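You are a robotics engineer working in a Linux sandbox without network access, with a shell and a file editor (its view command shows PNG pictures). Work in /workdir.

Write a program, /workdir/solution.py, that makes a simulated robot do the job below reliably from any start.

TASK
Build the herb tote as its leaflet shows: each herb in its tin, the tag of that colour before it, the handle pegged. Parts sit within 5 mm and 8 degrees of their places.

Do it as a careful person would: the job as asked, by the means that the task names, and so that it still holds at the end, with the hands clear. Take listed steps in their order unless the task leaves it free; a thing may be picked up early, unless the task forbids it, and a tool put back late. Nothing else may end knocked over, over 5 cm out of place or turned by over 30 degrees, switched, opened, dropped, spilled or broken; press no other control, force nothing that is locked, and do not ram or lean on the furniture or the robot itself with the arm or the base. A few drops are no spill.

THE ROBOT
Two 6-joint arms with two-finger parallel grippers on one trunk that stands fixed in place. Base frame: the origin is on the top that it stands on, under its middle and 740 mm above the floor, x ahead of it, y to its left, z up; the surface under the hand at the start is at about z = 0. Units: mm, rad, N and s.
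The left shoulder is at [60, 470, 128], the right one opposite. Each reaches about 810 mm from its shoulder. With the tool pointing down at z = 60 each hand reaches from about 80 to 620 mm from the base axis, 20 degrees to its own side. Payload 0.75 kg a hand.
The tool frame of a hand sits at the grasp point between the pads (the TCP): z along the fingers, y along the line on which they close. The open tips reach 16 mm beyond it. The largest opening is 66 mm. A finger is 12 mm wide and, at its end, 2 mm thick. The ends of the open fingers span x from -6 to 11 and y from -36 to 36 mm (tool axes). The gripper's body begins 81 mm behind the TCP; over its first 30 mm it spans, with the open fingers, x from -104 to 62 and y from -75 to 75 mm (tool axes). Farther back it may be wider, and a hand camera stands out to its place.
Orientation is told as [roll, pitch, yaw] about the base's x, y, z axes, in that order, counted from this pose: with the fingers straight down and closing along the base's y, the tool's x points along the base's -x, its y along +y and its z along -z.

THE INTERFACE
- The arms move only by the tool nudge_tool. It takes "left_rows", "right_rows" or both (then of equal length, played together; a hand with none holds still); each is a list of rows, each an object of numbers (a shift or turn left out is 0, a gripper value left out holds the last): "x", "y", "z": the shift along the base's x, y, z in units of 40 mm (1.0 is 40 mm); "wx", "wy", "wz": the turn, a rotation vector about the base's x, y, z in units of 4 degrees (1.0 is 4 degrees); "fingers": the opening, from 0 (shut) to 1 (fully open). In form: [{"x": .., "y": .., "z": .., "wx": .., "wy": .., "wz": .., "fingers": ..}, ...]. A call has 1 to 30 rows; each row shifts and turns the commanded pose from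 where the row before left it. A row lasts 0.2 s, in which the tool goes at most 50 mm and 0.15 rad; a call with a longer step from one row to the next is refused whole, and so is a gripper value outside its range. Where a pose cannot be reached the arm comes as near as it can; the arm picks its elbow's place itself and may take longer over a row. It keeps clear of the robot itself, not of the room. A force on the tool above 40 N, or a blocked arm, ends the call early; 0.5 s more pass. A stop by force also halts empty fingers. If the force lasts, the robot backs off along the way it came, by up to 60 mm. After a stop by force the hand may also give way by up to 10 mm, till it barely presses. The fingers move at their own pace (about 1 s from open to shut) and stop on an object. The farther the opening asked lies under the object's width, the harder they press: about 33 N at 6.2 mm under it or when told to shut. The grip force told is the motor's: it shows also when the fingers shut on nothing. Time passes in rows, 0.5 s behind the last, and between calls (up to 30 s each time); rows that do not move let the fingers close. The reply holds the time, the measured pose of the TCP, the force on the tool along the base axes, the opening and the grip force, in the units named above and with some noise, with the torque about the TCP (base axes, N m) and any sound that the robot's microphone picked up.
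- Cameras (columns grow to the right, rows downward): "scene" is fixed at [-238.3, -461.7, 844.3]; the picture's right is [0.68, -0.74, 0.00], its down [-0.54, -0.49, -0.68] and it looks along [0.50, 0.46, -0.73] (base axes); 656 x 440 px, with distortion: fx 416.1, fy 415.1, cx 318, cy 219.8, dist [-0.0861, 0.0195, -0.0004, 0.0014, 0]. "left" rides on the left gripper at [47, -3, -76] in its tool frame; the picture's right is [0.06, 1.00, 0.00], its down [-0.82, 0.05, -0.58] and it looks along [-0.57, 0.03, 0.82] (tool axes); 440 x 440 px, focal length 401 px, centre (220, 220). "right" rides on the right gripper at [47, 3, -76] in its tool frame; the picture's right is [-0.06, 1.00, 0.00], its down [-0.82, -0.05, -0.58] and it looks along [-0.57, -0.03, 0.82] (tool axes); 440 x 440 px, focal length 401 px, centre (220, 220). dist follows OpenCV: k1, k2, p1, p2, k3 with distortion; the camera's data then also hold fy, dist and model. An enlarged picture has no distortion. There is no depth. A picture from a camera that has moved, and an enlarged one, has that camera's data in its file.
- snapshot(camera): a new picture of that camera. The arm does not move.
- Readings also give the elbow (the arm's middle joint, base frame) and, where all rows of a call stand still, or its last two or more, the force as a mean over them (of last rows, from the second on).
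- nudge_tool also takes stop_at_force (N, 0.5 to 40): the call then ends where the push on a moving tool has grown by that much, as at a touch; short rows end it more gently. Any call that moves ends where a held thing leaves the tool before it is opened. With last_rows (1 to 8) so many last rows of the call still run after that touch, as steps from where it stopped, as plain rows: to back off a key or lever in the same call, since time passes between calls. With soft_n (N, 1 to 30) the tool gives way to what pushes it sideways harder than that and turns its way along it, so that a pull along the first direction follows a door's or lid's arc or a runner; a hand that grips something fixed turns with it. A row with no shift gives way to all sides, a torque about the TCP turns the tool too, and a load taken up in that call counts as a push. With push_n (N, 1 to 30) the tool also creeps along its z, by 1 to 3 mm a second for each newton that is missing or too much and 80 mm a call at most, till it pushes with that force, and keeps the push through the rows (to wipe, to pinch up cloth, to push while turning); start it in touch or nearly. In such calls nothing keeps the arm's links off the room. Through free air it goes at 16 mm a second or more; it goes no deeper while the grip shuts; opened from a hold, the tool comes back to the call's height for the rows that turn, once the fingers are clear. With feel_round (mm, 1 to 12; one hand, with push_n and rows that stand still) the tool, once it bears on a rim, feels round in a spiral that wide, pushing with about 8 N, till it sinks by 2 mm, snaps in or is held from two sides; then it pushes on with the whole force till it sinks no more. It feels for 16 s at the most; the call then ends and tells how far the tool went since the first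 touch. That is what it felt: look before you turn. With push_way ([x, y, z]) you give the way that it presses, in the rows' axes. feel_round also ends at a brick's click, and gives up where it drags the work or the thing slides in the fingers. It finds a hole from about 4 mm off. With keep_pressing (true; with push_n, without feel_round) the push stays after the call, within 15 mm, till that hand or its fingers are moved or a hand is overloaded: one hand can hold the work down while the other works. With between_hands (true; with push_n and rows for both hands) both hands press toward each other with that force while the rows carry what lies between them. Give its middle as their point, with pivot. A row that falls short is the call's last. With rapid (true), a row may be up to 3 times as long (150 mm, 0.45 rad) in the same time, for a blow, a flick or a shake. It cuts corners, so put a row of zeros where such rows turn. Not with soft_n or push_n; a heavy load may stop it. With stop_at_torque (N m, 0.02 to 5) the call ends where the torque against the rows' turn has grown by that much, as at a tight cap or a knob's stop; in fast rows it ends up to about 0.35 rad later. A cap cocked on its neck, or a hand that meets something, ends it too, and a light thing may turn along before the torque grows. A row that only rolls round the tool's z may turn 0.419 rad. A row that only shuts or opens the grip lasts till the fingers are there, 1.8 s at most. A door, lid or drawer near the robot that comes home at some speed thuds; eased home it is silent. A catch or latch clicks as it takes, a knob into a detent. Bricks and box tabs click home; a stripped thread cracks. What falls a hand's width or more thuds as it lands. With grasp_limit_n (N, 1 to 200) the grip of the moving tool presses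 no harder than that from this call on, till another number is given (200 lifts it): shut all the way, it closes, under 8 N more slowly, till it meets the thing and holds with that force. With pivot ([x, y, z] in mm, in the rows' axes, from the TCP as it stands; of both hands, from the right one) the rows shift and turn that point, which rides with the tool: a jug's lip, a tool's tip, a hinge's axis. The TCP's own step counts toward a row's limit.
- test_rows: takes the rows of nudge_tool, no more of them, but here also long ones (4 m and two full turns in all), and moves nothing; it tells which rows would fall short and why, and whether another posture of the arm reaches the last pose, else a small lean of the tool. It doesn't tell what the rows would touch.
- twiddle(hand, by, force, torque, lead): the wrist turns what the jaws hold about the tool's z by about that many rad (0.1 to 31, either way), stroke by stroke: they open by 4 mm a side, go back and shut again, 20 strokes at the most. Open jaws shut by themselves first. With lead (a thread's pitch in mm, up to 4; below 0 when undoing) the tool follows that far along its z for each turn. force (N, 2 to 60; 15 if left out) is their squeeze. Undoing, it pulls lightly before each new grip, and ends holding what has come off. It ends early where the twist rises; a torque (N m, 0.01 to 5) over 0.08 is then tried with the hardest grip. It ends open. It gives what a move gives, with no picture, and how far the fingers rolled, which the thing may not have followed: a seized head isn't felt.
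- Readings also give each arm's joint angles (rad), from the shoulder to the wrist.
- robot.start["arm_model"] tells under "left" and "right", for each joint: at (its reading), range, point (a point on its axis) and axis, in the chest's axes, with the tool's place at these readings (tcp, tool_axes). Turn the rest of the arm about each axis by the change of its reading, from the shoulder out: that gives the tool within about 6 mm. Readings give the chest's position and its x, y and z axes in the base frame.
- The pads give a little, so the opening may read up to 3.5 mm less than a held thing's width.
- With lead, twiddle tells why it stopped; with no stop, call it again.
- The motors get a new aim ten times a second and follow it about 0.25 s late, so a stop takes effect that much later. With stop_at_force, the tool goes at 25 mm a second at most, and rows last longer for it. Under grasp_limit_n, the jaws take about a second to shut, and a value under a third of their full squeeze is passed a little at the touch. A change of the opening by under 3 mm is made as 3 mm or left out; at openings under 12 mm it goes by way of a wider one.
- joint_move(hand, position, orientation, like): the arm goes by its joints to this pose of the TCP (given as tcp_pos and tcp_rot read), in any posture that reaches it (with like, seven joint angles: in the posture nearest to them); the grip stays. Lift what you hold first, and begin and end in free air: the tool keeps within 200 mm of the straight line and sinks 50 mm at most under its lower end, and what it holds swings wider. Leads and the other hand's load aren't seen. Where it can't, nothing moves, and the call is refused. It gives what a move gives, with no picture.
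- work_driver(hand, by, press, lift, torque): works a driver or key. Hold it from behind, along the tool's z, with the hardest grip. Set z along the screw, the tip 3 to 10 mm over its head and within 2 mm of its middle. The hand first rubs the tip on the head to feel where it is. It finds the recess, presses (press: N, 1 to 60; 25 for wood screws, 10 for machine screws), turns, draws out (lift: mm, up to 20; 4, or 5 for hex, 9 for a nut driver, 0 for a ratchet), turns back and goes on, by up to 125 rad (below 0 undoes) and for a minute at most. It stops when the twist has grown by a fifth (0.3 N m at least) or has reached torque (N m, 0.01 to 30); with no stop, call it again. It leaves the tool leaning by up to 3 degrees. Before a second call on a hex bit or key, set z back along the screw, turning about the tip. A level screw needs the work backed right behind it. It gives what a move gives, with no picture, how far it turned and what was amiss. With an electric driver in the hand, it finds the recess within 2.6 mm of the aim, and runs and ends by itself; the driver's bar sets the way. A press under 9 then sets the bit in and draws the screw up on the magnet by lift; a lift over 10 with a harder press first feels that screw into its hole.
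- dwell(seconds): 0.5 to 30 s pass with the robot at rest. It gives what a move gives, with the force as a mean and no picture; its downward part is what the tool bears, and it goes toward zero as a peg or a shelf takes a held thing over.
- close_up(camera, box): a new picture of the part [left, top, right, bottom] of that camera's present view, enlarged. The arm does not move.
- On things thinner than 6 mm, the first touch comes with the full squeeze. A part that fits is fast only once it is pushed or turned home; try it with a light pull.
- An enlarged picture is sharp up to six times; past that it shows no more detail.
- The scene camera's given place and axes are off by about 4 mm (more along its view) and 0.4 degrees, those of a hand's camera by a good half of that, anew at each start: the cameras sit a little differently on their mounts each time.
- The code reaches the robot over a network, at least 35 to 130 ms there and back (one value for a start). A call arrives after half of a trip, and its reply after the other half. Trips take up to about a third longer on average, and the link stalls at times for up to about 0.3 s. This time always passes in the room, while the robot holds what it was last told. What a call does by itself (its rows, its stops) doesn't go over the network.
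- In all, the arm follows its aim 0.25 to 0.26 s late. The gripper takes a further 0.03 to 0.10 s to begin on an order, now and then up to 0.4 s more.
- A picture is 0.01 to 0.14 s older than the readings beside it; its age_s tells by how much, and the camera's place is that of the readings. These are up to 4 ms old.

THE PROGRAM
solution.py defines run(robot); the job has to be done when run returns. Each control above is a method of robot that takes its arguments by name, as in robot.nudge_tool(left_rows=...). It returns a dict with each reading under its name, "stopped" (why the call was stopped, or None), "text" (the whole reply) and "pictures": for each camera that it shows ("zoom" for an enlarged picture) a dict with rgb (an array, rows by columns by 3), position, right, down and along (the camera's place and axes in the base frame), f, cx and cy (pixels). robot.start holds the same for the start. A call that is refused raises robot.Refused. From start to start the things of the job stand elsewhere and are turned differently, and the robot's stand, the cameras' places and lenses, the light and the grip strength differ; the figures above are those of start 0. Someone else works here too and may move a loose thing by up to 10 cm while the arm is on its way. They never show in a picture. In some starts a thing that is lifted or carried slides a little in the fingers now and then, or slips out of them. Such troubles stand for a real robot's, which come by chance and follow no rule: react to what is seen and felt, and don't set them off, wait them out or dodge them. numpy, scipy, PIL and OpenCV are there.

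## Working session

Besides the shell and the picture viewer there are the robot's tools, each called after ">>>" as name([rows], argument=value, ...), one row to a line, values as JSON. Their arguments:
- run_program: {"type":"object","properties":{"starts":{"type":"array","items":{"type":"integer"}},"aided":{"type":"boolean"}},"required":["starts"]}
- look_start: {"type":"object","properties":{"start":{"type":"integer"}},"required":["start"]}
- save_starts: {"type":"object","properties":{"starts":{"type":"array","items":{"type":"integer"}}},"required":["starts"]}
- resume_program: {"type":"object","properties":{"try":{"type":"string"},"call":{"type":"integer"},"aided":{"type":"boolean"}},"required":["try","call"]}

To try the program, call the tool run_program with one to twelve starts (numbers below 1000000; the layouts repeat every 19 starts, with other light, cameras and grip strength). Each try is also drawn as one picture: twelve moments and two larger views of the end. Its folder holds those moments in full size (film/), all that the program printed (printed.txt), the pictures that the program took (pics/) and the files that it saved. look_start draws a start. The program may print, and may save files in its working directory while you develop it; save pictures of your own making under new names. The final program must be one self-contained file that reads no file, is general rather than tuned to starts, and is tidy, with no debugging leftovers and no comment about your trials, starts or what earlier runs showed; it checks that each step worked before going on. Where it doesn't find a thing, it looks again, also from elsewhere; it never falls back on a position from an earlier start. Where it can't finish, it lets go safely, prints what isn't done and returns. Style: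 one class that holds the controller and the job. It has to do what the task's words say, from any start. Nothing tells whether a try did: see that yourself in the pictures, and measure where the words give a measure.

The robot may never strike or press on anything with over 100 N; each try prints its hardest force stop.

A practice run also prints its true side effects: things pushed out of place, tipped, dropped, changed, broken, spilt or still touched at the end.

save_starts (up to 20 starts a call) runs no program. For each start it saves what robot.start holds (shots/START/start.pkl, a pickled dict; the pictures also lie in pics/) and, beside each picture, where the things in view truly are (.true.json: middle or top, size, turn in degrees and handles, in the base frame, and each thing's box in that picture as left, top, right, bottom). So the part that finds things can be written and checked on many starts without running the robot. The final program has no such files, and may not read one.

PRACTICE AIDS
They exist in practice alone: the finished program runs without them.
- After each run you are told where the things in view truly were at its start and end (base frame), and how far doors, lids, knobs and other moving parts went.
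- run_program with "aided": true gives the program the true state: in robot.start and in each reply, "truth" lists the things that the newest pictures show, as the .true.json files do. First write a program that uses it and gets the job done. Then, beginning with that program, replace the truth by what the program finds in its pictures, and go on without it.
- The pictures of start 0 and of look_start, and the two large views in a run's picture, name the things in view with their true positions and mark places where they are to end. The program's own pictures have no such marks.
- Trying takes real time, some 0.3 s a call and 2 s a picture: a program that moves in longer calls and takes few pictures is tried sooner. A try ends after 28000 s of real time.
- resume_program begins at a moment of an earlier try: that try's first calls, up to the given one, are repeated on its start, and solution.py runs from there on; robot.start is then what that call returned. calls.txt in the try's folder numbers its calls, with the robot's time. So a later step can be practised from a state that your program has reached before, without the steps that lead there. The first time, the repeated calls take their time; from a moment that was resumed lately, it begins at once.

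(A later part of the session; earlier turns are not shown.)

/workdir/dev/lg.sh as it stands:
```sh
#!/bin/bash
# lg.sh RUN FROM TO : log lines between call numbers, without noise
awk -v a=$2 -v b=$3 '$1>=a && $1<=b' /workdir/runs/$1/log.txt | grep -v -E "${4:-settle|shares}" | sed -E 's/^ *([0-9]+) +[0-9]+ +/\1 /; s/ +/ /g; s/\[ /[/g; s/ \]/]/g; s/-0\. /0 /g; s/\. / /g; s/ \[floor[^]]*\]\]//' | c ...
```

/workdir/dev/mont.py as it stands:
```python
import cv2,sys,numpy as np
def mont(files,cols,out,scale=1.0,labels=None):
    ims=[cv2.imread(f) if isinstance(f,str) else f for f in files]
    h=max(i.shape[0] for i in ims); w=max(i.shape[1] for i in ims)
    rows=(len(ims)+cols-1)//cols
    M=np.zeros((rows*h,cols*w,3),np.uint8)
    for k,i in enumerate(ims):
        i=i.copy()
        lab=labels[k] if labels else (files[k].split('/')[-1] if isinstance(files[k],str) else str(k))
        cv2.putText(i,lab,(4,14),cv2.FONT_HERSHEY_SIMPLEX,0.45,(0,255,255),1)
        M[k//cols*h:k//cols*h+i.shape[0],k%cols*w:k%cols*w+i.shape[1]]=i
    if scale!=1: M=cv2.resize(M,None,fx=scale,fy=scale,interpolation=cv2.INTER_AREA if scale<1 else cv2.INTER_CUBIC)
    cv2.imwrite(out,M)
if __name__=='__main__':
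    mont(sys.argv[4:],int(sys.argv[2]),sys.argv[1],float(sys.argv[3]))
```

```bash
cd /workdir; cat src/50_plan.py; cat src/18_grasps.py
```

```text
    # ---------------------------------------------------------------- planning

    def seat(self, name):
        """The pose in which a part belongs, as its base stands now."""
        place = PLACES[name]
        frames = [self.where(base) @ pose(place.feature) for base in place.base]
        if len(frames) == 2:
            along, middle = unit(frames[1][:3, 3] - frames[0][:3, 3]), (frames[0][:3, 3] + frames[1][:3, 3]) / 2
            across, foot = unit(np.cross(Z, along)), np.mean([self.where(base)[:3, 3] for base in place.base], 0)
            upright = middle - np.cross(across, Z) * (np.cross(across, Z) @ (middle - foot))
            frames = [pose(upright, np.c_[along, across, np.cross(along, across)])]
        return frames[0] @ pose(place.at)

    def goal(self, name):
        """The poses in which a part may end, and the ways there as moves of those poses."""
        place, seat = PLACES[name], self.seat(name)
        ways = [Record(moves=seat @ way.moves @ inverse(seat), cost=way.cost) for way in place.ways]
        return Record(seats=seat @ place.turns, costs=np.zeros(len(place.turns)), ways=ways)

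    def parking(self, name, near, count=14):
        """A goal on free patches of the table, where a part lies as it does now or else as it is apt to."""
        model, world = self.parts[name].shape, self.obstacles("left", [name], other_arm=False)
        rests = [spin(turn) for turn, lift, _ in model.rests[:1 if name in TINS + HERBS else None] if not lift]
        turns = [self.where(name)[:3, :3]] * (not self.holder_of(name) and name not in BOARDS) + rests
        turns = np.resize(turns if self.bold else turns[0], (2500, 3, 3))
        frames = pose(np.c_[self.random.uniform(*PARKING, (2500, 2)), np.zeros(2500)], about(Z, np.arange(2500)) @ turns)
        frames = frames @ pose(-model.middle)
        frames[:, 2, 3] -= apply(frames, model.corners)[..., 2].min(1)
        dots, world.planes[world.high[:, 2] <= 0, :, 3] = apply(frames, model.dots[::len(model.dots) // 60 + 1]), 1e6
        room = gaps(world, dots, 0, 60.0) - 999 * ((dots[..., :2] < PARKING[0]) | (dots[..., :2] > PARKING[1])).any((1, 2))
        best = np.argsort(0.04 * np.linalg.norm(dots.mean(1) - near, axis=1) - room)[:count * (1 + self.bold)]
        best = best[room[best] > 6]
        require(len(best), "there is no room to set it down")
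        return Record(seats=frames[best], costs=np.zeros(len(best)),
                      ways=[Record(moves=pose(np.outer((50, 20, drop), Z)), cost=2 * drop) for drop in (0, 4)])

    def stopover(self, name):
        """A goal on the table, each seat at the cost for one hand alone to take a part from there to its place."""
        goal, grasps, costs = self.parking(name, self.seat(name)[:3, 3], 200), grasps_of(kind_of(name)), []
        seats = self.random.permutation(goal.seats)[:40]
        for hand in HANDS:
            ends = self.placings(hand, name, grasps, self.goal(name))[0] - grasps.cost
            rows = np.argsort(ends + 2 * self.random.random(len(ends)))[:100]
            costs.append([min(self.pickings(hand, name, chosen_rows(grasps, rows), seat)[0] + ends[rows]) for seat in seats])
        best = np.argsort(np.min(costs, 0))[:16]
        return Record(seats=seats[best], costs=STOPOVER + np.min(costs, 0)[best], ways=goal.ways)

    def strain(self, hand, q):
        """How awkward postures are: stretched, folded, straight at the wrist or near a limit."""
        leeway = self.leeway(hand, q)
        excess = np.stack([1.0 - q[..., 2], q[..., 2] - 2.3, 0.7 - q[..., 4], 0.6 - 2 * leeway]) / 0.3
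        return np.where(leeway > 0.07, (np.maximum(excess, 0) ** 2).sum(0), np.inf)

    def effort(self, hand, world, stops, widths):
        """What it costs to pass through stops, each given as tool poses and the fingers' play about the part.

        It costs more where the hand has failed before at a pose like the first stop.
        """
        postures = [self.solve(hand, tools) for tools, _ in stops]
        cost, least = np.max([self.strain(hand, q) for q in postures], 0), np.full(len(widths), 14.0)
        for setback in self.setbacks[hand]:
            cost += SETBACK * np.exp(-(((stops[0][0] - setback) / (0.7, 0.7, 0.7, 30)) ** 2).sum((1, 2)))
        for q, (_, play) in zip(postures, stops):
            for width in np.unique(widths):
                rows = np.flatnonzero(np.isfinite(cost) & (widths == width) & (least > 1))
                if len(rows):
                    balls = hand_balls(min(width + play, FULL_OPENING))
                    least[rows] = np.minimum(least[rows], self.clearance(hand, q[rows], world, balls, 14))
        return np.where(least > 1, cost + 32 / np.maximum(least, 1) ** 2, np.inf)

    def workspace(self, hand, name):
        """What a hand has to keep clear of at close quarters with a part. A bold one may graze all but the robot."""
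        world = self.obstacles(hand, [name], other_arm=False)
        world.planes[np.isin(world.owners, [herb for herb in HERBS if herb in self.built]), :, 3] += LEAVES_GIVE
        world.planes[~np.isin(world.owners, ("trunk", "foot")), :, 3] += GRAZE * self.bold
        return world

    def pickings(self, hand, name, grasps, frame):
        """For each grasp: the cost of picking the part up that way from a pose, the fingers' play and their skew."""
        world, costs = self.workspace(hand, name), []
        sunk = np.clip(-apply(frame, self.parts[name].shape.corners)[:, 2].min(), 0, 4)
        world.planes[world.high[:, 2] <= 0, :, 3] += sunk
        manners = [(play, 0) for play in PLAYS] + [(PLAYS[1], skew) for skew in (-SKEW, SKEW) if name == "handle"]
        for play, skew in manners:
            tools = skewed(frame, skew) @ grasps.tool
            stops = [(tools @ pose(-back * Z), play) for back in (0, 18, STANDOFF + grasps.depth[0])]
            stops.append((pose(LIFT * Z) @ tools, 0))
            costs.append(self.effort(hand, world, stops, grasps.span) + 128 / play ** 2 + 30 * abs(skew))
        return np.min(costs, 0) + grasps.cost, *np.array(manners)[np.argmin(costs, 0)].T

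    def placings(self, hand, name, grasps, goal):
        """For each grasp: the cost of setting the part in its place, with the numbers of the best way and seat."""
        world, count = self.workspace(hand, name), len(grasps.tool)
        tools, widths = (goal.seats[:, None] @ grasps.tool).reshape(-1, 4, 4), np.tile(grasps.span, len(goal.seats))
        keys = (tools.reshape(-1, 16) @ np.cos(np.arange(16)) + widths).round(4)
        _, first, back = np.unique(keys, return_index=True, return_inverse=True)
        costs = []
        for way in goal.ways:
            stops = [(way.moves[-1] @ tools[first] @ pose(-away * Z), RELEASE)
                     for away in (0, 18, RETREAT + grasps.depth[0])]
            stops += [(move @ tools[first], 0) for move in way.moves[:-1]]
            costs.append(self.effort(hand, world, stops, widths[first])[back] + way.cost + np.repeat(goal.costs, count))
        costs = np.reshape(costs, (-1, count))
        extra = grasps.cost + LONG_LEVER * (np.abs(grasps.tool[:, 0, 3]) > 95)
        return costs.min(0) + extra, np.divmod(costs.argmin(0), len(goal.seats))

    def crowding(self, grasp, others):
        """What it costs a second hand to take each of some grasps while the first holds, and then leaves, the part."""
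        poses = [(grasp.tool @ pose(-back * Z), grasp.span + RELEASE) for back in (0, 20, RETREAT)] + [(grasp.tool, grasp.width)]
        world, least = gather([entry for each in poses for entry in hand_solids(*each)]), np.full(len(others.tool), 14.0)
        dots = np.vstack([apply(tool, hand_balls(opening)[:2 * len(FINGER_DOTS), :3]) for tool, opening in poses])
        wide = others.span + PLAYS[0]
        for back, openings in [(0, others.width)] + [(back, wide) for back in (0, 12, 30, STANDOFF)]:
            tools, rows = others.tool @ pose(-back * Z), np.flatnonzero(least > 2.5)
            least[rows] = np.minimum(least[rows], hand_gaps(world, tools[rows], openings[rows], 14))
            for opening in np.unique(openings[least > 2.5]) if back == 0 else ():
                rows = np.flatnonzero((least > 2.5) & (openings == opening))
                fingers = gather(hand_solids(np.eye(4), opening)[-2 * len(FINGER):])
                least[rows] = np.minimum(least[rows], gaps(fingers, apply(inverse(tools[rows]), dots), 0, 14))
        return np.where(least > 2.5, 70 / np.maximum(least, 1) ** 2, np.inf)

    def meeting(self, name, giver, given, taken):
        """The cost and the part's pose of the best handover between two grasps, high over the table."""
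        taker, count, model = OTHER[giver], 1500, self.parts[name].shape
        turns = Rotation.random(count, random_state=2).as_matrix()
        if len(model.outline) and model.size[0] > 30:
            turns = spin(self.random.normal(size=(count, 3)) * (0.25, 0.25, 0)) @ about(Z, np.arange(count))
        middle = (given.tool[:3, 3] + taken.tool[:3, 3]) / 2
        frames = pose(self.random.uniform((200, -110, 270), (420, 110, 430), (count, 3)), turns) @ pose(-middle)
        stops = [(hand, frames @ grasp.tool @ pose(-back * Z)) for hand, grasp in ((giver, given), (taker, taken))
                 for back in (0, STANDOFF)]
        postures = [self.solve(hand, tools) for hand, tools in stops]
        cost = sum(self.strain(hand, q) for (hand, _), q in zip(stops, postures)) / 2
        cost += 6 * np.linalg.norm(((model.middle - middle) @ turns.transpose(0, 2, 1))[:, :2], axis=1) / 100
        world = self.obstacles(giver, [name], other_arm=False)
        for k in np.argsort(cost)[:25]:
            if not np.isfinite(cost[k]):
                break
            load = apply(inverse(given.tool), model.dots)
            links = gather(self.arm_solids(giver, postures[0][k])[:7] + self.arm_solids(giver, postures[1][k])[:7])
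            taking = np.array([postures[2][k], postures[3][k]])
            if min(self.clearance(giver, postures[0][k], world, hand_balls(given.width, load)).min(),
                   self.clearance(taker, taking, world, hand_balls(FULL_OPENING)).min(),
                   self.clearance(taker, taking, links, hand_balls(FULL_OPENING)).min()) > 20:
                return cost[k], frames[k]
        return np.inf, None

    def best_few(self, costs, count):
        """The cheapest rows, with chance deciding between much alike ones."""
        rows = np.argsort(costs + 0.7 * self.random.random(len(costs)))[:count]
        return rows[np.isfinite(costs[rows])]

    def plan(self, name, goal):
        """The cheapest chain of (hand, grasp) that takes a part from where it is to its goal, or one of infinite cost."""
        grasps, holder = grasps_of(kind_of(name)), self.holder_of(name)
        ends = {hand: self.placings(hand, name, grasps, goal)[0] for hand in HANDS}
        chains = []
        for hand in [holder] if holder else HANDS:
            if holder:
                firsts, costs = self.present_grasp(hand), np.zeros(1)
                last = self.placings(hand, name, firsts, goal)[0]
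            else:
                firsts, last = Record(**vars(grasps)), ends[hand] - grasps.cost
                costs, firsts.play, firsts.skew = self.pickings(hand, name, grasps, self.where(name))
            k = np.argmin(costs + last)
            chains.append(Record(cost=costs[k] + last[k], steps=[(hand, chosen_rows(firsts, k))], done=True))
            chains += [Record(cost=costs[k], steps=[(hand, chosen_rows(firsts, k))], done=False)
                       for k in self.best_few(costs, 8)]
        best = min((chain for chain in chains if chain.done), key=lambda chain: chain.cost)
        chains = [chain for chain in chains if not chain.done]
        for _ in range(2):
            finished, onward = [], []
            for chain in sorted(chains, key=lambda chain: chain.cost)[:24]:
                taker = OTHER[chain.steps[-1][0]]
                if chain.cost + HANDOVER + min(ends[hand].min() for hand in HANDS) >= best.cost:
                    break
                rows = np.r_[self.best_few(ends[taker], 90), self.best_few(0.15 * grasps.cost, 70)]
                crowding = chain.cost + HANDOVER + self.crowding(chain.steps[-1][1], chosen_rows(grasps, rows))
                for group, costs in ((finished, crowding + ends[taker][rows]), (onward, crowding + grasps.cost[rows])):
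                    group += [Record(cost=costs[k], steps=chain.steps + [(taker, chosen_rows(grasps, rows[k]))])
                              for k in self.best_few(costs, 4)]
            for chain in sorted(finished, key=lambda chain: chain.cost)[:20]:
                chain.meetings = []
                for (giver, given), (_, taken) in zip(chain.steps, chain.steps[1:]):
                    cost, frame = self.meeting(name, giver, given, taken) if chain.cost < best.cost else (0, None)
                    chain.cost, chain.meetings = chain.cost + cost, chain.meetings + [frame]
                best = chain if chain.cost < best.cost else best
            chains = onward
        best.goal = goal
        return best

    def next_leg(self, name):
        """The best chain toward a part's place: all the way, or to a stopover on the table."""
        for self.bold in (False, True):
            chain = self.plan(name, self.goal(name))
            chain.final = True
            if not self.holder_of(name) and chain.cost > STOPOVER + 6:
                detour = self.plan(name, self.stopover(name))
                chain, detour.final = min(chain, detour, key=lambda each: each.cost), False
            if chain.cost < 30:
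                break
        return chain

    def pair_up(self, names):
        """Lets two like parts trade their places in the tote if that makes them easier to put in."""
        costs = []
        for _ in range(2):
            costs.append(sum(min(self.plan(name, self.goal(name)).cost, 30) for name in names))
            self.parts.update(zip(names, [self.parts[name] for name in names[::-1]]))
        if costs[1] < costs[0]:
            self.parts.update(zip(names, [self.parts[name] for name in names[::-1]]))

    def holder_of(self, name):
        return next((hand for hand, hold in self.held.items() if hold.name == name), None)

    def present_grasp(self, hand):
        hold = self.held[hand]
        return Record(tool=inverse(hold.grip)[None], cost=np.zeros(1),
                      **{key: np.array([getattr(hold.grasp, key)]) for key in ("width", "span", "depth")})


# -------------------------------------------------------------------- the ways to hold a part

def pinch(points, axis, width, bite, cost=0.0, round_one=False):
    """Tool poses, in a part's frame, that close along an axis on these points, the tips `bite` beyond them."""
    side = np.cross(axis, Z if axis[2] == 0 else X)
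    turns = about(axis, np.radians(np.arange(0, 360, 15 if round_one else 10))) @ np.c_[side, axis, np.cross(side, axis)]
    turns = about(Z, np.radians(np.arange(0, 360, 15)))[:, None] @ turns if round_one else [turns, turns * [-1, -1, 1]]
    tools = np.vstack([pose(point, np.reshape(turns, (-1, 3, 3))) @ pose((-2.5, 0, bite - TIP)) for point in points])
    return Record(tool=tools, width=np.full(len(tools), float(width)), cost=np.full(len(tools), cost))


def skewed(frame, skew):
    """A part's pose, rolled about its length and raised enough for the lower finger to stay off the table."""
    return pose(16 * abs(skew) * Z) @ frame @ pose(rotation=about(X, skew))


def hand_balls(opening, load=None):
    """The gripper, and the dots of what it carries, as balls in the tool's frame."""
    fingers = FINGER_DOTS + opening / 2 * Y
    dots = np.vstack([fingers, fingers * [1, -1, 1]] + ([] if load is None else [load]))
    return np.vstack([np.c_[dots, np.zeros(len(dots))], HAND_BALLS + [0, 0, 0, 2]])


def hand_solids(tool, opening):
    fingers = [tool @ pose(side * min(opening, FULL_OPENING) / 2 * Y, np.diag([1, side, 1])) for side in (1, -1)]
    return ([(None, tool, solid) for link, solid in ARM_SOLIDS if link == 5]
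            + [(None, finger, solid) for finger in fingers for solid in FINGER])


def hand_gaps(world, tools, openings, enough=12.0):
    """The least distance of the gripper from a world, for each tool pose with its opening."""
    result = np.zeros(len(tools))
    for opening in np.unique(openings):
        balls, chosen = hand_balls(min(opening, FULL_OPENING)), openings == opening
        result[chosen] = gaps(world, apply(tools[chosen], balls[:, :3]), balls[:, 3], enough)
    return result


@functools.cache
def grasps_of(kind):
    """All grasps of a part that the gripper can take without touching it elsewhere.

    On their way the fingers have to clear a span, over a depth: more than the width where leaves are in between.
    """
    grasps = joined(PINCHES[kind.split()[-1]])
    grasps.span = np.maximum(grasps.width, 50.0 * (kind in HERBS))
    grasps.depth = np.full(len(grasps.width), 50.0 * (kind in HERBS))
    for back, wider, least in ((0, 1, -1), (0, 10, 1.5), (3, 10, 1.5), (8, 10, 1.5), (20, 10, 1.5), (STANDOFF, 66, 4)):
        gap = hand_gaps(SHAPES[kind].bulk, grasps.tool @ pose(-back * Z), grasps.span + wider, 5)
        grasps = chosen_rows(grasps, gap > least)
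    return grasps


STANDOFF, RETREAT, LIFT, HOVER = 55.0, 45.0, 40.0, 14.0
PLAYS, RELEASE = (16.0, 8.0), 6.0  # how much wider than a part the fingers open to take it, and to let it go
LEAVES_GIVE, GRAZE = 4.0, 3.0  # how far a potted herb yields to a hand that brushes it, and anything to a bold one
SKEW = 0.2  # the handle rolls into line with fingers that come at it so much askew
HANDOVER, SETBACK, STOPOVER, LONG_LEVER = 4.0, 5.0, 10.0, 15.0  # costs, against those of postures and narrow gaps
PINCHES = {
    "holder": [pinch([8 * Z], X, 8.8, 5), pinch([(x, 0, 8) for x in (-64, 64)], X, 8.8, 5, 3)],
    "board": [pinch([211 * Z], X, 12, 7, 0.5), pinch([165 * Z], X, 12, 12), pinch([120 * Z], X, 12, 8, 0.5),
              pinch([202 * Z], Y, 42, 9, 1), pinch([202 * Z], Y, 42, 3.5, 4), pinch([160 * Z], Y, 48.2, 3.5, 4),
              pinch([120 * Z], Y, 57.4, 3.5, 4), pinch([12 * Z, (0, -46, 38), (0, 46, 38)], X, 12, 7, 4)],
    "tin": [pinch([68 * Z, 50 * Z], Y, 52, 9, round_one=True), pinch([25 * Z], Y, 52, 9, 1, True)],
    "slat": [pinch([(x, 0, 30)], Y, 8, bite, abs(x) / 20 + (11 - bite) / 2.2) for x in (-64, -8, 0, 8, 64) for bite in (4, 7, 11)]
            + [pinch([(x, 0, 17)], Z, 34, 2, 4 + abs(x) / 50) for x in (-165, -120, -70, 0, 70, 120, 165)]
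            + [pinch([(x, 0, 4) for x in (-120, 0, 120)] + box((-166, -120, 120, 166), (0,), (27,)).tolist(), Y, 8, 7, 7)],
    "handle": [pinch([(x, 0, 0)], axis, width, 6 - (abs(x) > 100), abs(x) / 30)
               for x in (-176, -125, -70, -35, 0, 35, 70, 125, 176) for axis, width in ((Y, 18), (Z, 14))],
    "peg": [pinch([33 * Z], Y, 14, 6, round_one=True), pinch([34.5 * Z], Y, 14, 4, 1, True), pinch([26 * Z], Y, 14, 5, 1, True),
            pinch([12 * Z], Y, 6.9, 5, 2, True), pinch([30 * Z], Y, 14, 2.5, 6, True)],
    "tag": [pinch([(0, -1.5, z) for z in (-12, 0, 12)], X, 44, 6), pinch([(0, -1.5, 13.5), (0, -1.5, -14)], Y, 3, 4.5, 1),
            pinch([(x, -1.5, z) for x in (-17, 17) for z in (-8, 11)], Y, 3, 4, 2),
            pinch([(x, -1.5, 0) for x in (-13, 0, 13)], Z, 38, 6, 0.5), pinch([(0, 11, -2)], X, 24, 5, 1)]}
PINCHES.update(dict.fromkeys(HERBS, [pinch([67 * Z], Y, 43.5, 7, round_one=True), pinch([56 * Z], Y, 43, 8, 0.5, True),
                                     pinch([28 * Z], Y, 41, 8, 1, True)]))
GRIP = {"tin": 20, **dict.fromkeys(HERBS, 13)}  # the squeeze in N for what is soft
```

```bash
cd /workdir; W=200 dev/lg.sh 028_start21 285 335 'shares|peck' | head -40; grep -n '!!' runs/028_start21/log.txt | cut -c1-900;  sed -n '318,326p' runs/028_start21/calls.txt | cut -c1-200; cat src/25_world.py
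```

```text
286 fit#12 slr [board 1 s0.61 n305 d[-0.1 -1 -0.2 0.1 -0.1 -0.1]]
286 line_up board 1 = 1.36
286 > insert board 1 left 0.40
287 settle left = 1.46
293 fit#13 slrr [board 1 s0.60 n468 d[-0.1 -1.6 1.5 -0.6 0 -0.]]
293 line_up board 1 = 0.82
303 settle left = 1.75
304 advance short -1.2 err [-1 -1.4 -1.2 0.5 -0.4 0.3] F [0.2 -0.2 -0.5] w 11.2
307 fit#14 slr [board 1 s0.62 n254 d[1 0.4 -0.9 -0.3 0.1 -0.2]]
310 advance short 1.2 err [0.7 -0.2 1.2 -0.1 -0.2 -0.2] F [2.3 -5.8 1.8] w 11.2
313 fit#15 slr [board 1 s0.62 n249 d[0 0.3 -0.1 0.3 0.1 -0.]]
313 < insert True
313 > let_go left
315 fingers left 28.0 -> 28.2 0.1
316 > is_home board 1
322 !! nudge_tool stopped in row 14 (left hand): the force on the tool passed its limit at 40 N (the readings are from after the stop); the commanded pose is now the measured one stopped in row 14 (le
322 travel failed left [0.22, 0.44, 1.6, -1.15, 1.68, -2.69] clear [25 25.]
325 fit#16 slrl [board 1 s0.61 n475 d[0.8 0.9 0.2 -0.1 0.2 0.3]]
325 misfit board 1 = 0.79 0.01
325 < is_home True
325 CHECKPOINT board 1 325
325 > locate board 2
93: 322   72   !! nudge_tool stopped in row 14 (left hand): the force on the tool passed its limit at 40 N (the readings are from after the stop); the commanded pose is now the measured one stopped in row 14 (left hand): the force on the tool passed its limit at 40 N (the readings are from after the stop); the commanded pose is now the measured one
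318 685.5 s close_up
319 685.5 s close_up
320 692.5 s nudge_tool
321 699.0 s nudge_tool
322 702.4 s nudge_tool
323 704.8 s nudge_tool
324 706.8 s nudge_tool
325 706.9 s close_up
326 714.1 s nudge_tool
    # ---------------------------------------------------------------- the world as solids

    def arm_solids(self, hand, q=None, opening=None):
        frames = self.links(hand, self.joints(hand) if q is None else q)
        return ([(hand, frames[link], solid) for link, solid in ARM_SOLIDS if link < 5]
                + hand_solids(frames[5], self.width[hand] if opening is None else opening))

    @staticmethod
    def fixed_solids():
        return ([("trunk", np.eye(4), solid) for solid in TRUNK]
                + [("foot", pose(SHOULDER[hand] * [1, 1, 0]), solid) for hand in HANDS for solid in FOOT])

    def part_solids(self, without=()):
        return [(name, self.where(name), solid) for name, part in self.parts.items()
                if name not in without for solid in part.shape.solids]

    def where(self, name):
        for hand, hold in self.held.items():
            if hold.name == name:
                return self.tool(hand) @ hold.grip
        return self.parts[name].pose

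    def obstacles(self, hand, without=(), other_arm=True):
        """All that this arm has to keep clear of, apart from what it holds."""
        without = list(without) + ([self.held[hand].name] if hand in self.held else [])
        room = [("room", np.eye(4), solid) for solid in [TABLE] + self.room]
        return gather(self.part_solids(without) + self.fixed_solids() + room
                      + (self.arm_solids(OTHER[hand]) if other_arm else []))

    def load(self, hand):
        hold = self.held.get(hand)
        return apply(hold.grip, self.parts[hold.name].shape.dots) if hold else None

    def clearance(self, hand, q, world, balls, enough=25.0):
        """The least gap of the arm, at each set of joint angles, to the world and to itself."""
        frames = self.links(hand, np.atleast_2d(q))
        near = apply(frames[5], balls[:, :3])
        arm = [(apply(frames[link], part[:, :3]), part[:, 3] + 4) for link, part in ARM_BALLS[2:] if link < 5]
        points = np.concatenate([near] + [at for at, _ in arm], 1)
        gap = gaps(world, points, np.concatenate([balls[:, 3]] + [radius for _, radius in arm]), enough)
        for link, length, radius in ((1, 300, 42), (2, 235, 30)):
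            local = apply(inverse(frames[link]), near)
            local[..., 2] -= np.clip(local[..., 2], 0, length)
            gap = np.minimum(gap, 3 * ((np.linalg.norm(local, axis=-1) - balls[:, 3]).min(1) - radius + 4))
        return gap

    def route(self, hand, goal, world, balls):
        """Joint waypoints to a goal through free air, or None. Trees grow from both ends, ever closer to things."""
        reach = SWING + 0.6 * max(0.0, np.linalg.norm(balls[:, :3], axis=1).max() - 150)
        ends = np.array([self.joints(hand), goal])
        at_ends, margin, lane = self.clearance(hand, ends, world, balls), 18.0, 0.0

        def free_share(a, b):
            """How much of each straight way between two postures is free."""
            a, b = np.broadcast_arrays(a, b)
            counts, done = np.ceil(np.abs(b - a) @ reach / 18 + 1e-6), np.zeros(len(a))
            rows = np.arange(len(a))
            while len(rows):
                shares = np.minimum((done[rows, None] + np.arange(1, 7)) / counts[rows, None], 1)
                q = (a[rows, None] + shares[..., None] * (b - a)[rows, None]).reshape(-1, 6)
                beyond = np.maximum(np.abs(q[:, None] - ends) @ reach - lane, 0)
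                needed = np.minimum(margin, (at_ends - 1 + 0.08 * beyond).min(1))
                steps = (self.clearance(hand, q, world, balls, margin + 1) > needed).reshape(-1, 6).cumprod(1).sum(1)
                done[rows] += steps
                rows = rows[(steps == 6) & (done[rows] < counts[rows])]
            return np.minimum(done / counts, 1)

        def grow(tree, targets):
            """Extends a tree toward targets. Gives the new nodes' numbers and how far each got."""
            near = np.linalg.norm((tree.nodes - targets[:, None]) * reach, axis=-1).argmin(1)
            shares = free_share(tree.nodes[near], targets)[:, None]
            tree.nodes = np.vstack([tree.nodes, tree.nodes[near] + shares * (targets - tree.nodes[near])])
            tree.parents += list(near)
            return np.arange(-len(targets), 0) + len(tree.nodes), shares[:, 0]

        def branch(tree, node):
            return [tree.nodes[node]] + (branch(tree, tree.parents[node]) if node else [])

        def shortened(path):
            path, kept = np.vstack([np.linspace(a, b, 3)[:2] for a, b in zip(path, path[1:])] + [path[-1]]), [0]
            while kept[-1] < len(path) - 1:
                whole = np.flatnonzero(free_share(path[kept[-1]], path[kept[-1] + 1:]) == 1)
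                kept.append(kept[-1] + 1 + whole.max(initial=0))
            return path[kept]

        trees = [Record(nodes=end[None], parents=[0]) for end in ends]
        if free_share(ends[:1], ends[1:]) == 1:
            return ends[1:]
        for turn in range(90):
            tree, other = trees[turn % 2], trees[1 - turn % 2]
            margin, lane = np.clip(21 - turn / 3, 8, 18), np.clip(6 * turn - 20, 0, 70)
            q = tree.nodes[self.random.integers(len(tree.nodes), size=30)]
            shifted = pose(self.random.normal(size=(15, 3)) * 45 + 35 * Z) @ self.tool(hand, q[:15]) @ pose(-15 * Z)
            shifted[:2] = pose(50 * Z) @ self.tool(hand, q[0]), self.tool(hand, q[1]) @ pose(-50 * Z)
            q = np.vstack([self.solve(hand, shifted), q[15:] + self.random.normal(size=(15, 6)) * 45 / np.maximum(reach, 130)])
            q = self.random.permutation(q[self.leeway(hand, q) > 0.03])[:16]
            fresh, shares = grow(tree, q)
            fresh = fresh[np.argsort(-shares)[:8]]
            met, shares = grow(other, tree.nodes[fresh])
            if (shares == 1).any():
                path = branch(tree, fresh[shares.argmax()])[::-1] + branch(other, met[shares.argmax()])[1:]
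                return shortened(shortened(path[::2 * (turn % 2) - 1])[::-1])[1:]
        return None

    def travel(self, hand, goal):
        """Goes to a set of joint angles through free air, slower where it is tight. Tells whether it got there."""
        world, balls = self.obstacles(hand), hand_balls(self.width[hand], self.load(hand))
        path = self.route(hand, goal, world, balls)
        if path is None:
            return False
        path = np.vstack([np.linspace(a, b, int(np.abs(b - a) @ SWING / 30) + 2)[1:]
                          for a, b in zip([self.joints(hand), *path], path)])
        gap = np.pad(self.clearance(hand, path, world, balls), 2, "edge")
        return self.follow(hand, path, np.clip(1.7 * np.min([gap[k:k + len(path)] for k in range(5)], 0), 14, 40))
```

```bash
cd /workdir; cp solution.py dev/last_solution.py; cat > solution.py <<'E'
import pickle
def run(robot):
    s = robot.start
    print({k: v for k, v in s.items() if k.startswith('left_')})
    pickle.dump({k: v for k, v in s.items() if k != 'pictures'}, open('start.pkl', 'wb'))
    for c in ('scene', 'left', 'right'):
        robot.snapshot(camera=c)
E
```

```text
(no output)
```

>>> resume_program(try="028_start21", call=322)

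```text
start 21: the program ran to its end; ended at 703 s after 3 calls; force stops 1, the hardest at 40 N; side effects: ht end0 is still touched; picture: runs/029_start21/film.png
truly, at the start (base frame, mm): pine tote floor middle [284.0, 0.0, 18.0], turned -90.0 degrees; four-hole tin holder middle [183.0, 273.0, 8.0], turned -180.0 degrees; green end board middle [469.0, 410.0, 115.0], turned -90.0 degrees; pine slat middle [397.0, -18.0, 22.0], turned -88.0 degrees; pink herb tag middle [583.0, 461.0, 9.0], turned -97.0 degrees; green end board middle [469.0, 345.0, 115.0], turned -90.0 degrees; pine slat middle [437.0, -17.0, 22.0], turned -88.0 degrees; chive plug middle [521.0, -257.0, 74.0], turned 26.0 degrees; basil plug middle [399.0, -301.0, 63.0], turned 112.0 degrees; blue herb tin middle [255.0, -416.0, 40.0], turned -52.0 degrees; tote handle middle [477.0, -15.0, 26.0], turned -88.0 degrees; blue herb tag middle [232.0, 388.0, 9.0], turned -51.0 degrees; red wooden peg middle [490.0, 203.0, 20.0], turned 35.0 degrees; purple sage plug middle [82.0, -110.0, 66.0], turned -125.0 degrees; red wooden peg middle [360.0, 142.0, 20.0], turned 36.0 degrees; yellow herb tin middle [137.0, 64.0, 40.0], turned 42.0 degrees
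truly, at the end (base frame, mm): pine tote floor middle [283.0, 3.0, 18.0], turned -90.0 degrees; four-hole tin holder middle [283.0, 4.0, 22.0], turned -90.0 degrees; green end board middle [467.0, 435.0, 116.0], turned -71.0 degrees; pine slat middle [397.0, -18.0, 22.0], turned -88.0 degrees; pink herb tag middle [583.0, 461.0, 9.0], turned -97.0 degrees; green end board middle [284.0, 154.0, 124.0], turned -90.0 degrees; pine slat middle [437.0, -17.0, 22.0], turned -88.0 degrees; chive plug middle [521.0, -257.0, 74.0], turned 26.0 degrees; basil plug middle [399.0, -301.0, 63.0], turned 112.0 degrees; blue herb tin middle [255.0, -416.0, 40.0], turned -52.0 degrees; tote handle middle [477.0, -15.0, 26.0], turned -88.0 degrees; blue herb tag middle [232.0, 388.0, 9.0], turned -51.0 degrees; red wooden peg middle [490.0, 203.0, 20.0], turned 35.0 degrees; purple sage plug middle [82.0, -110.0, 66.0], turned -125.0 degrees; red wooden peg middle [360.0, 142.0, 20.0], turned 36.0 degrees; yellow herb tin middle [137.0, 64.0, 40.0], turned 42.0 degrees
{'left_tcp_pos': [466.0, 352.8, 225.3], 'left_tcp_rot': [1.096, 0.387, 2.765], 'left_contact_force': [0.8, -0.7, -1.2], 'left_wrist_torque': [0.06, -0.06, 0.1], 'left_gripper_width': 28.2, 'left_finger_force': 0.0, 'left_joint angles': [-0.136, 0.335, 0.0, 1.511, 1.056, 1.731, 2.32], 'left_elbow': [213.0, 491.1, 392.1]}
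```

```bash
cd /workdir; cp dev/last_solution.py solution.py; ls runs/029_start21/pics | tail; grep -E "find (board|stand)" runs/028_start21/log.txt | head; W=200 dev/lg.sh 028_start21 200 285 'settle|shares|peck' | head -30;  W=200 dev/lg.sh 028_start21 325 372 'settle|shares|peck' | head -20; python3 dev/mont.py view/a.png 3 1 $(ls runs/029_start21/pics/*.png | tail -3)
```

```text
366_scene.json
366_scene.png
367_left.json
367_left.png
368_right.json
368_right.png
 131   18  find board 1 True [473.  343.  115.8] up [ 0. -0.  1.]
 131   24  find board 2 False
 131   29  find stand True [473.4 337.9  14. ] up [ 0. -0.  1.]
 205   64  find board 2 False
 403   85   find board 2 True [429.1 449.7 115.6] up [-0.1 -0.   1. ]
205 find board 2 False
205 CHECKPOINT stock 205
205 > locate holder
209 fit#1 sl [holder s0.77 n457 d[-0.6 0 -0.1 -0.1 0.1 -0.1]]
209 misfit holder = 292.19 1.57
209 plan holder give 0 (4.5, ['left w9 k0.0 at[0 0 9.] z[0 0 -1.]'])
209 > pick holder left 
210 fingers left 24.8 -> 24.5 0.0
214 fit#2 l [holder s0.74 n58 d[0.3 -0.3 0.4 0.2 0 0.]]
217 fit#3 l [holder s0.77 n36 d[0 -0.3 -0.1 0.1 0 -0.]]
220 advance short -0.2 err [0 0.5 -0.2 -0.1 0.1 0.1] F [1.4 -0.2 2.2] w 24.5
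221 fingers left 0.0 -> 7.1 32.4
222 > put holder left
229 fit#4 slr [holder s0.68 n447 d[-0.6 -0.1 0.2 0 -0.5 -0.1]]
229 line_up holder = 0.96
229 > insert holder left 0.40
236 fit#5 slrr [holder s0.64 n613 d[-0.1 -0.4 1.7 -0.3 0.1 -0.]]
236 line_up holder = 1.52
238 advance short -2.6 err [0.1 -0.2 -2.6 0.6 0.2 0.2] F [-1.5 5.1 -0.6] w 7.1
241 fit#6 slr [holder s0.68 n313 d[0.6 -0.1 -1.7 0.1 -0.5 0.1]]
243 advance short 0.3 err [-0.2 0.3 0.3 -0.2 0.1 0.1] F [0.3 -0.6 0.9] w 7.1
246 fit#7 slr [holder s0.70 n217 d[-0.4 0.2 -1 0.1 1.3 -0.1]]
246 < insert True
246 > let_go left
248 fingers left 14.8 -> 15.3 0.1
249 > is_home holder
256 fit#8 slrl [holder s0.68 n452 d[-0.6 1 -0.1 0 0.2 0.]]
256 misfit holder = 1.19 0.00
256 < is_home True
256 CHECKPOINT holder 256
325 fit#16 slrl [board 1 s0.61 n475 d[0.8 0.9 0.2 -0.1 0.2 0.3]]
325 misfit board 1 = 0.79 0.01
325 < is_home True
325 CHECKPOINT board 1 325
325 > locate board 2
```

View /workdir/view/a.png

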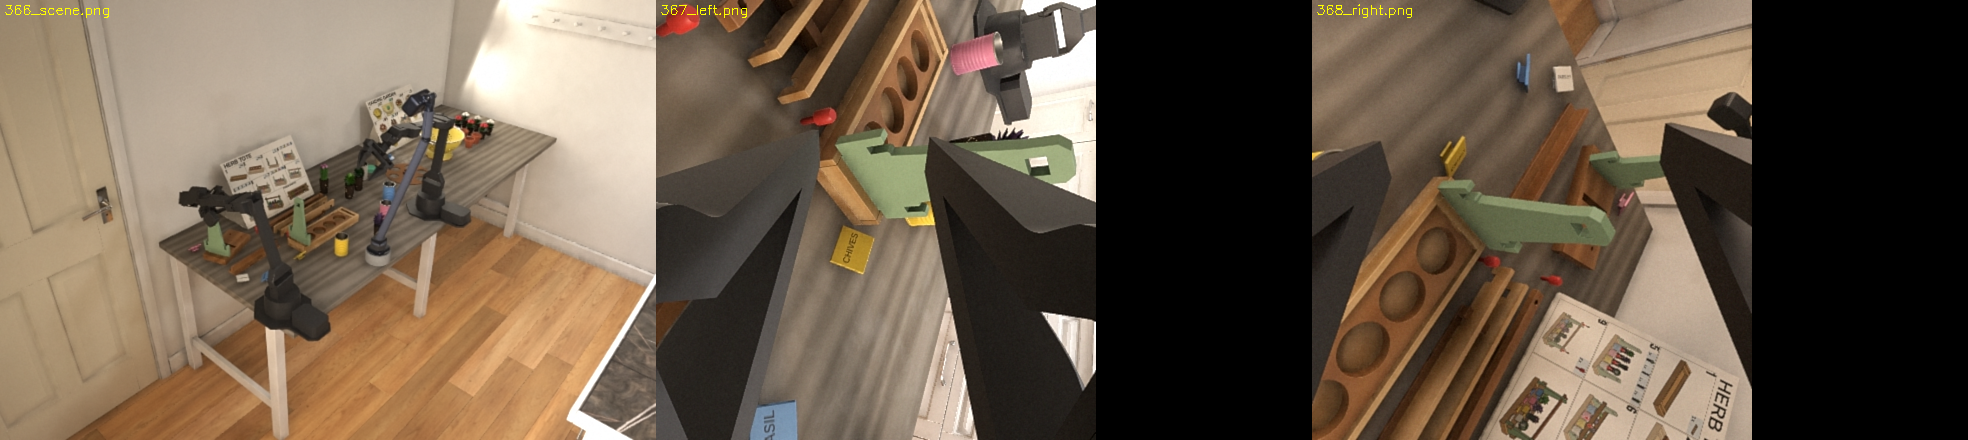

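```bash
cd /workdir; cat dev/g1.py | head -40; ls runs/028_start21/dumps runs/028_start27/dumps; grep -c "find .* False" runs/028_*/log.txt; grep -h "find .* False" runs/028_*/log.txt | awk '$1<260' | cut -c1-60; cat dev/s2.py
```

```text
"""Offline: the search for fallen parts on dumped views. g1.py k/n [kind]"""
from fd import *
from ds import NAMES
import time
def load2(path):
    state, name, views, centre = U(open(path, 'rb')).load()
    s = object.__new__(ToteBuilder); vars(s).update(state)
    for n, p in s.parts.items(): p.shape = SHAPES[kind_of(n)]
    for v in views: v.rgb = cv2.imdecode(v.rgb, 1)
    if s.room[0].corners[:, 1].min() > -1000: s.room = s.room[2:4] + s.room[:2] + s.room[4:]
    return s, name, views, centre
def true_of(s, name):
    c = {}
    for t in s.seen_true:
        if NAMES.get(t['name'], t['name'].replace(' herb', '').replace(' plug', '')) == kind_of(name): c[tuple(np.round(np.array(t['centre']) / 5))] = t
    c = [t for t in c.values() if not any(kind_of(n) == kind_of(name) and np.linalg.norm(s.middle(n) - t['centre']) < 6 for n in s.parts)]
    return c
def draw(s, name, P, views, text, at=None):
    m = SHAPES[kind_of(name)]; mid = apply(P, m.middle) if at is None else np.array(at); ims = []
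    order = sorted(views, key=lambda v: np.linalg.norm((s.project(v, mid) - v.centre) / v.size) + 0.3 * (v.camera == 'scene'))[:2]
    for v in order:
        c = s.project(v, mid); r = 0.6 * m.size.max() * v.focal / apply(inverse(v.pose), mid)[2] + 8; k = 100 / r
        im = cv2.warpAffine(v.rgb[..., ::-1], np.array([[k, 0, 100 - k * c[0]], [0, k, 100 - k * c[1]]]), (200, 200), flags=cv2.INTER_CUBIC); im = (255 * (im / 255) ** 0.75).astype(np.uint8)
        if P is not None:
            pts = s.edges_seen(m, P, v, gather([('t', pose(-999 * Z), TRUNK[0])]))[0]
            for p in (s.project(v, pts) - c) * k + 100: cv2.circle(im, (int(p[0]), int(p[1])), 0, (255, 255, 0), -1)
        ims.append(im)
    im = np.hstack(ims); cv2.putText(im, text, (3, 12), 0, 0.4, (0, 255, 255), 1); return im
if __name__ == '__main__':
    k, n = map(int, sys.argv[1].split('/')); os.makedirs('/workdir/view/g', exist_ok=True)
    files = [f for f in sorted(glob.glob(f'/workdir/runs/{os.environ.get("RUN", "026")}_*/dumps/*.pkl'), key=lambda f: (f.split('/')[-1].split('_')[-1][:3] in ('tin', 'tag') and f.split('_')[-1] or f.split('/')[-1], f)) if len(sys.argv) < 3 or any(a in f for a in sys.argv[2:])]
    for f in files[k::n]:
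        s, name, views, centre = load2(f); t = time.time(); b = s.rummage(name, views); t = time.time() - t; T = true_of(s, name); st = f.split('start')[1].split('/')[0]
        tr = min(T, key=lambda q: np.linalg.norm(np.array(q['centre']) - (apply(b.pose, b.model.middle) if b else centre)), default=None)
        err = np.linalg.norm(tr['centre'] - apply(b.pose, b.model.middle)) if b and tr else -1
        txt = f"{st} {name} e{err:.0f} " + (f"s{b.support:.2f} c{b.cover:.2f} m{b.merit:.2f}" if b else 'None')
        print(txt, (f"z{tr['centre'][2]:.0f} t{tr['tilt']} d{np.linalg.norm((tr['centre'] - centre)[:2]):.0f}" if tr else 'unseen'), f'{t:.0f}s', flush=True)
        if b or tr: cv2.imwrite(f'/workdir/view/g/{kind_of(name).split()[-1]}_{st}_{name[0]}.png', draw(s, name, b.pose if b else None, views, txt, tr['centre'] if tr else None))
runs/028_start21/dumps:
find131_peg_2.pkl
find205_board_2.pkl
find403_board_2.pkl

runs/028_start27/dumps:
find126_peg_2.pkl
find1432_white_tag.pkl
find1502_white_tag.pkl
find1533_white_tag.pkl
find1611_white_tag.pkl
find1638_white_tag.pkl
runs/028_start20/log.txt:0
runs/028_start21/log.txt:2
runs/028_start24/log.txt:0
runs/028_start26/log.txt:0
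runs/028_start27/log.txt:8
runs/028_start28/log.txt:0
runs/028_start29/log.txt:0
runs/028_start31/log.txt:0
runs/028_start32/log.txt:0
runs/028_start33/log.txt:0
runs/028_start34/log.txt:0
runs/028_start36/log.txt:0
 131   24  find board 2 False
 205   64  find board 2 False
from ds import *
class T(ToteBuilder):
    def rated(s, b, v, w):
        r = super().rated(b, v, w); print('   ', apply(b.pose, b.model.middle).round(), b.pose[2, :3].round(1), f'c{b.cover:.2f} s{b.support:.2f} n{b.seen} m{b.merit:.2f}'); return r
for n in map(int, sys.argv[1:]):
    s, table, leaf, scene = cal(n); V = table + scene; s.__class__ = T; s.room = OUTSKIRTS + [s.leaflet, s.wall]
    for name in ('floor',) + BOARDS:
        print(n, name); s.find(name, V)
    print([t['centre'] for t in things(n) if t['kind'] == 'board'])
```

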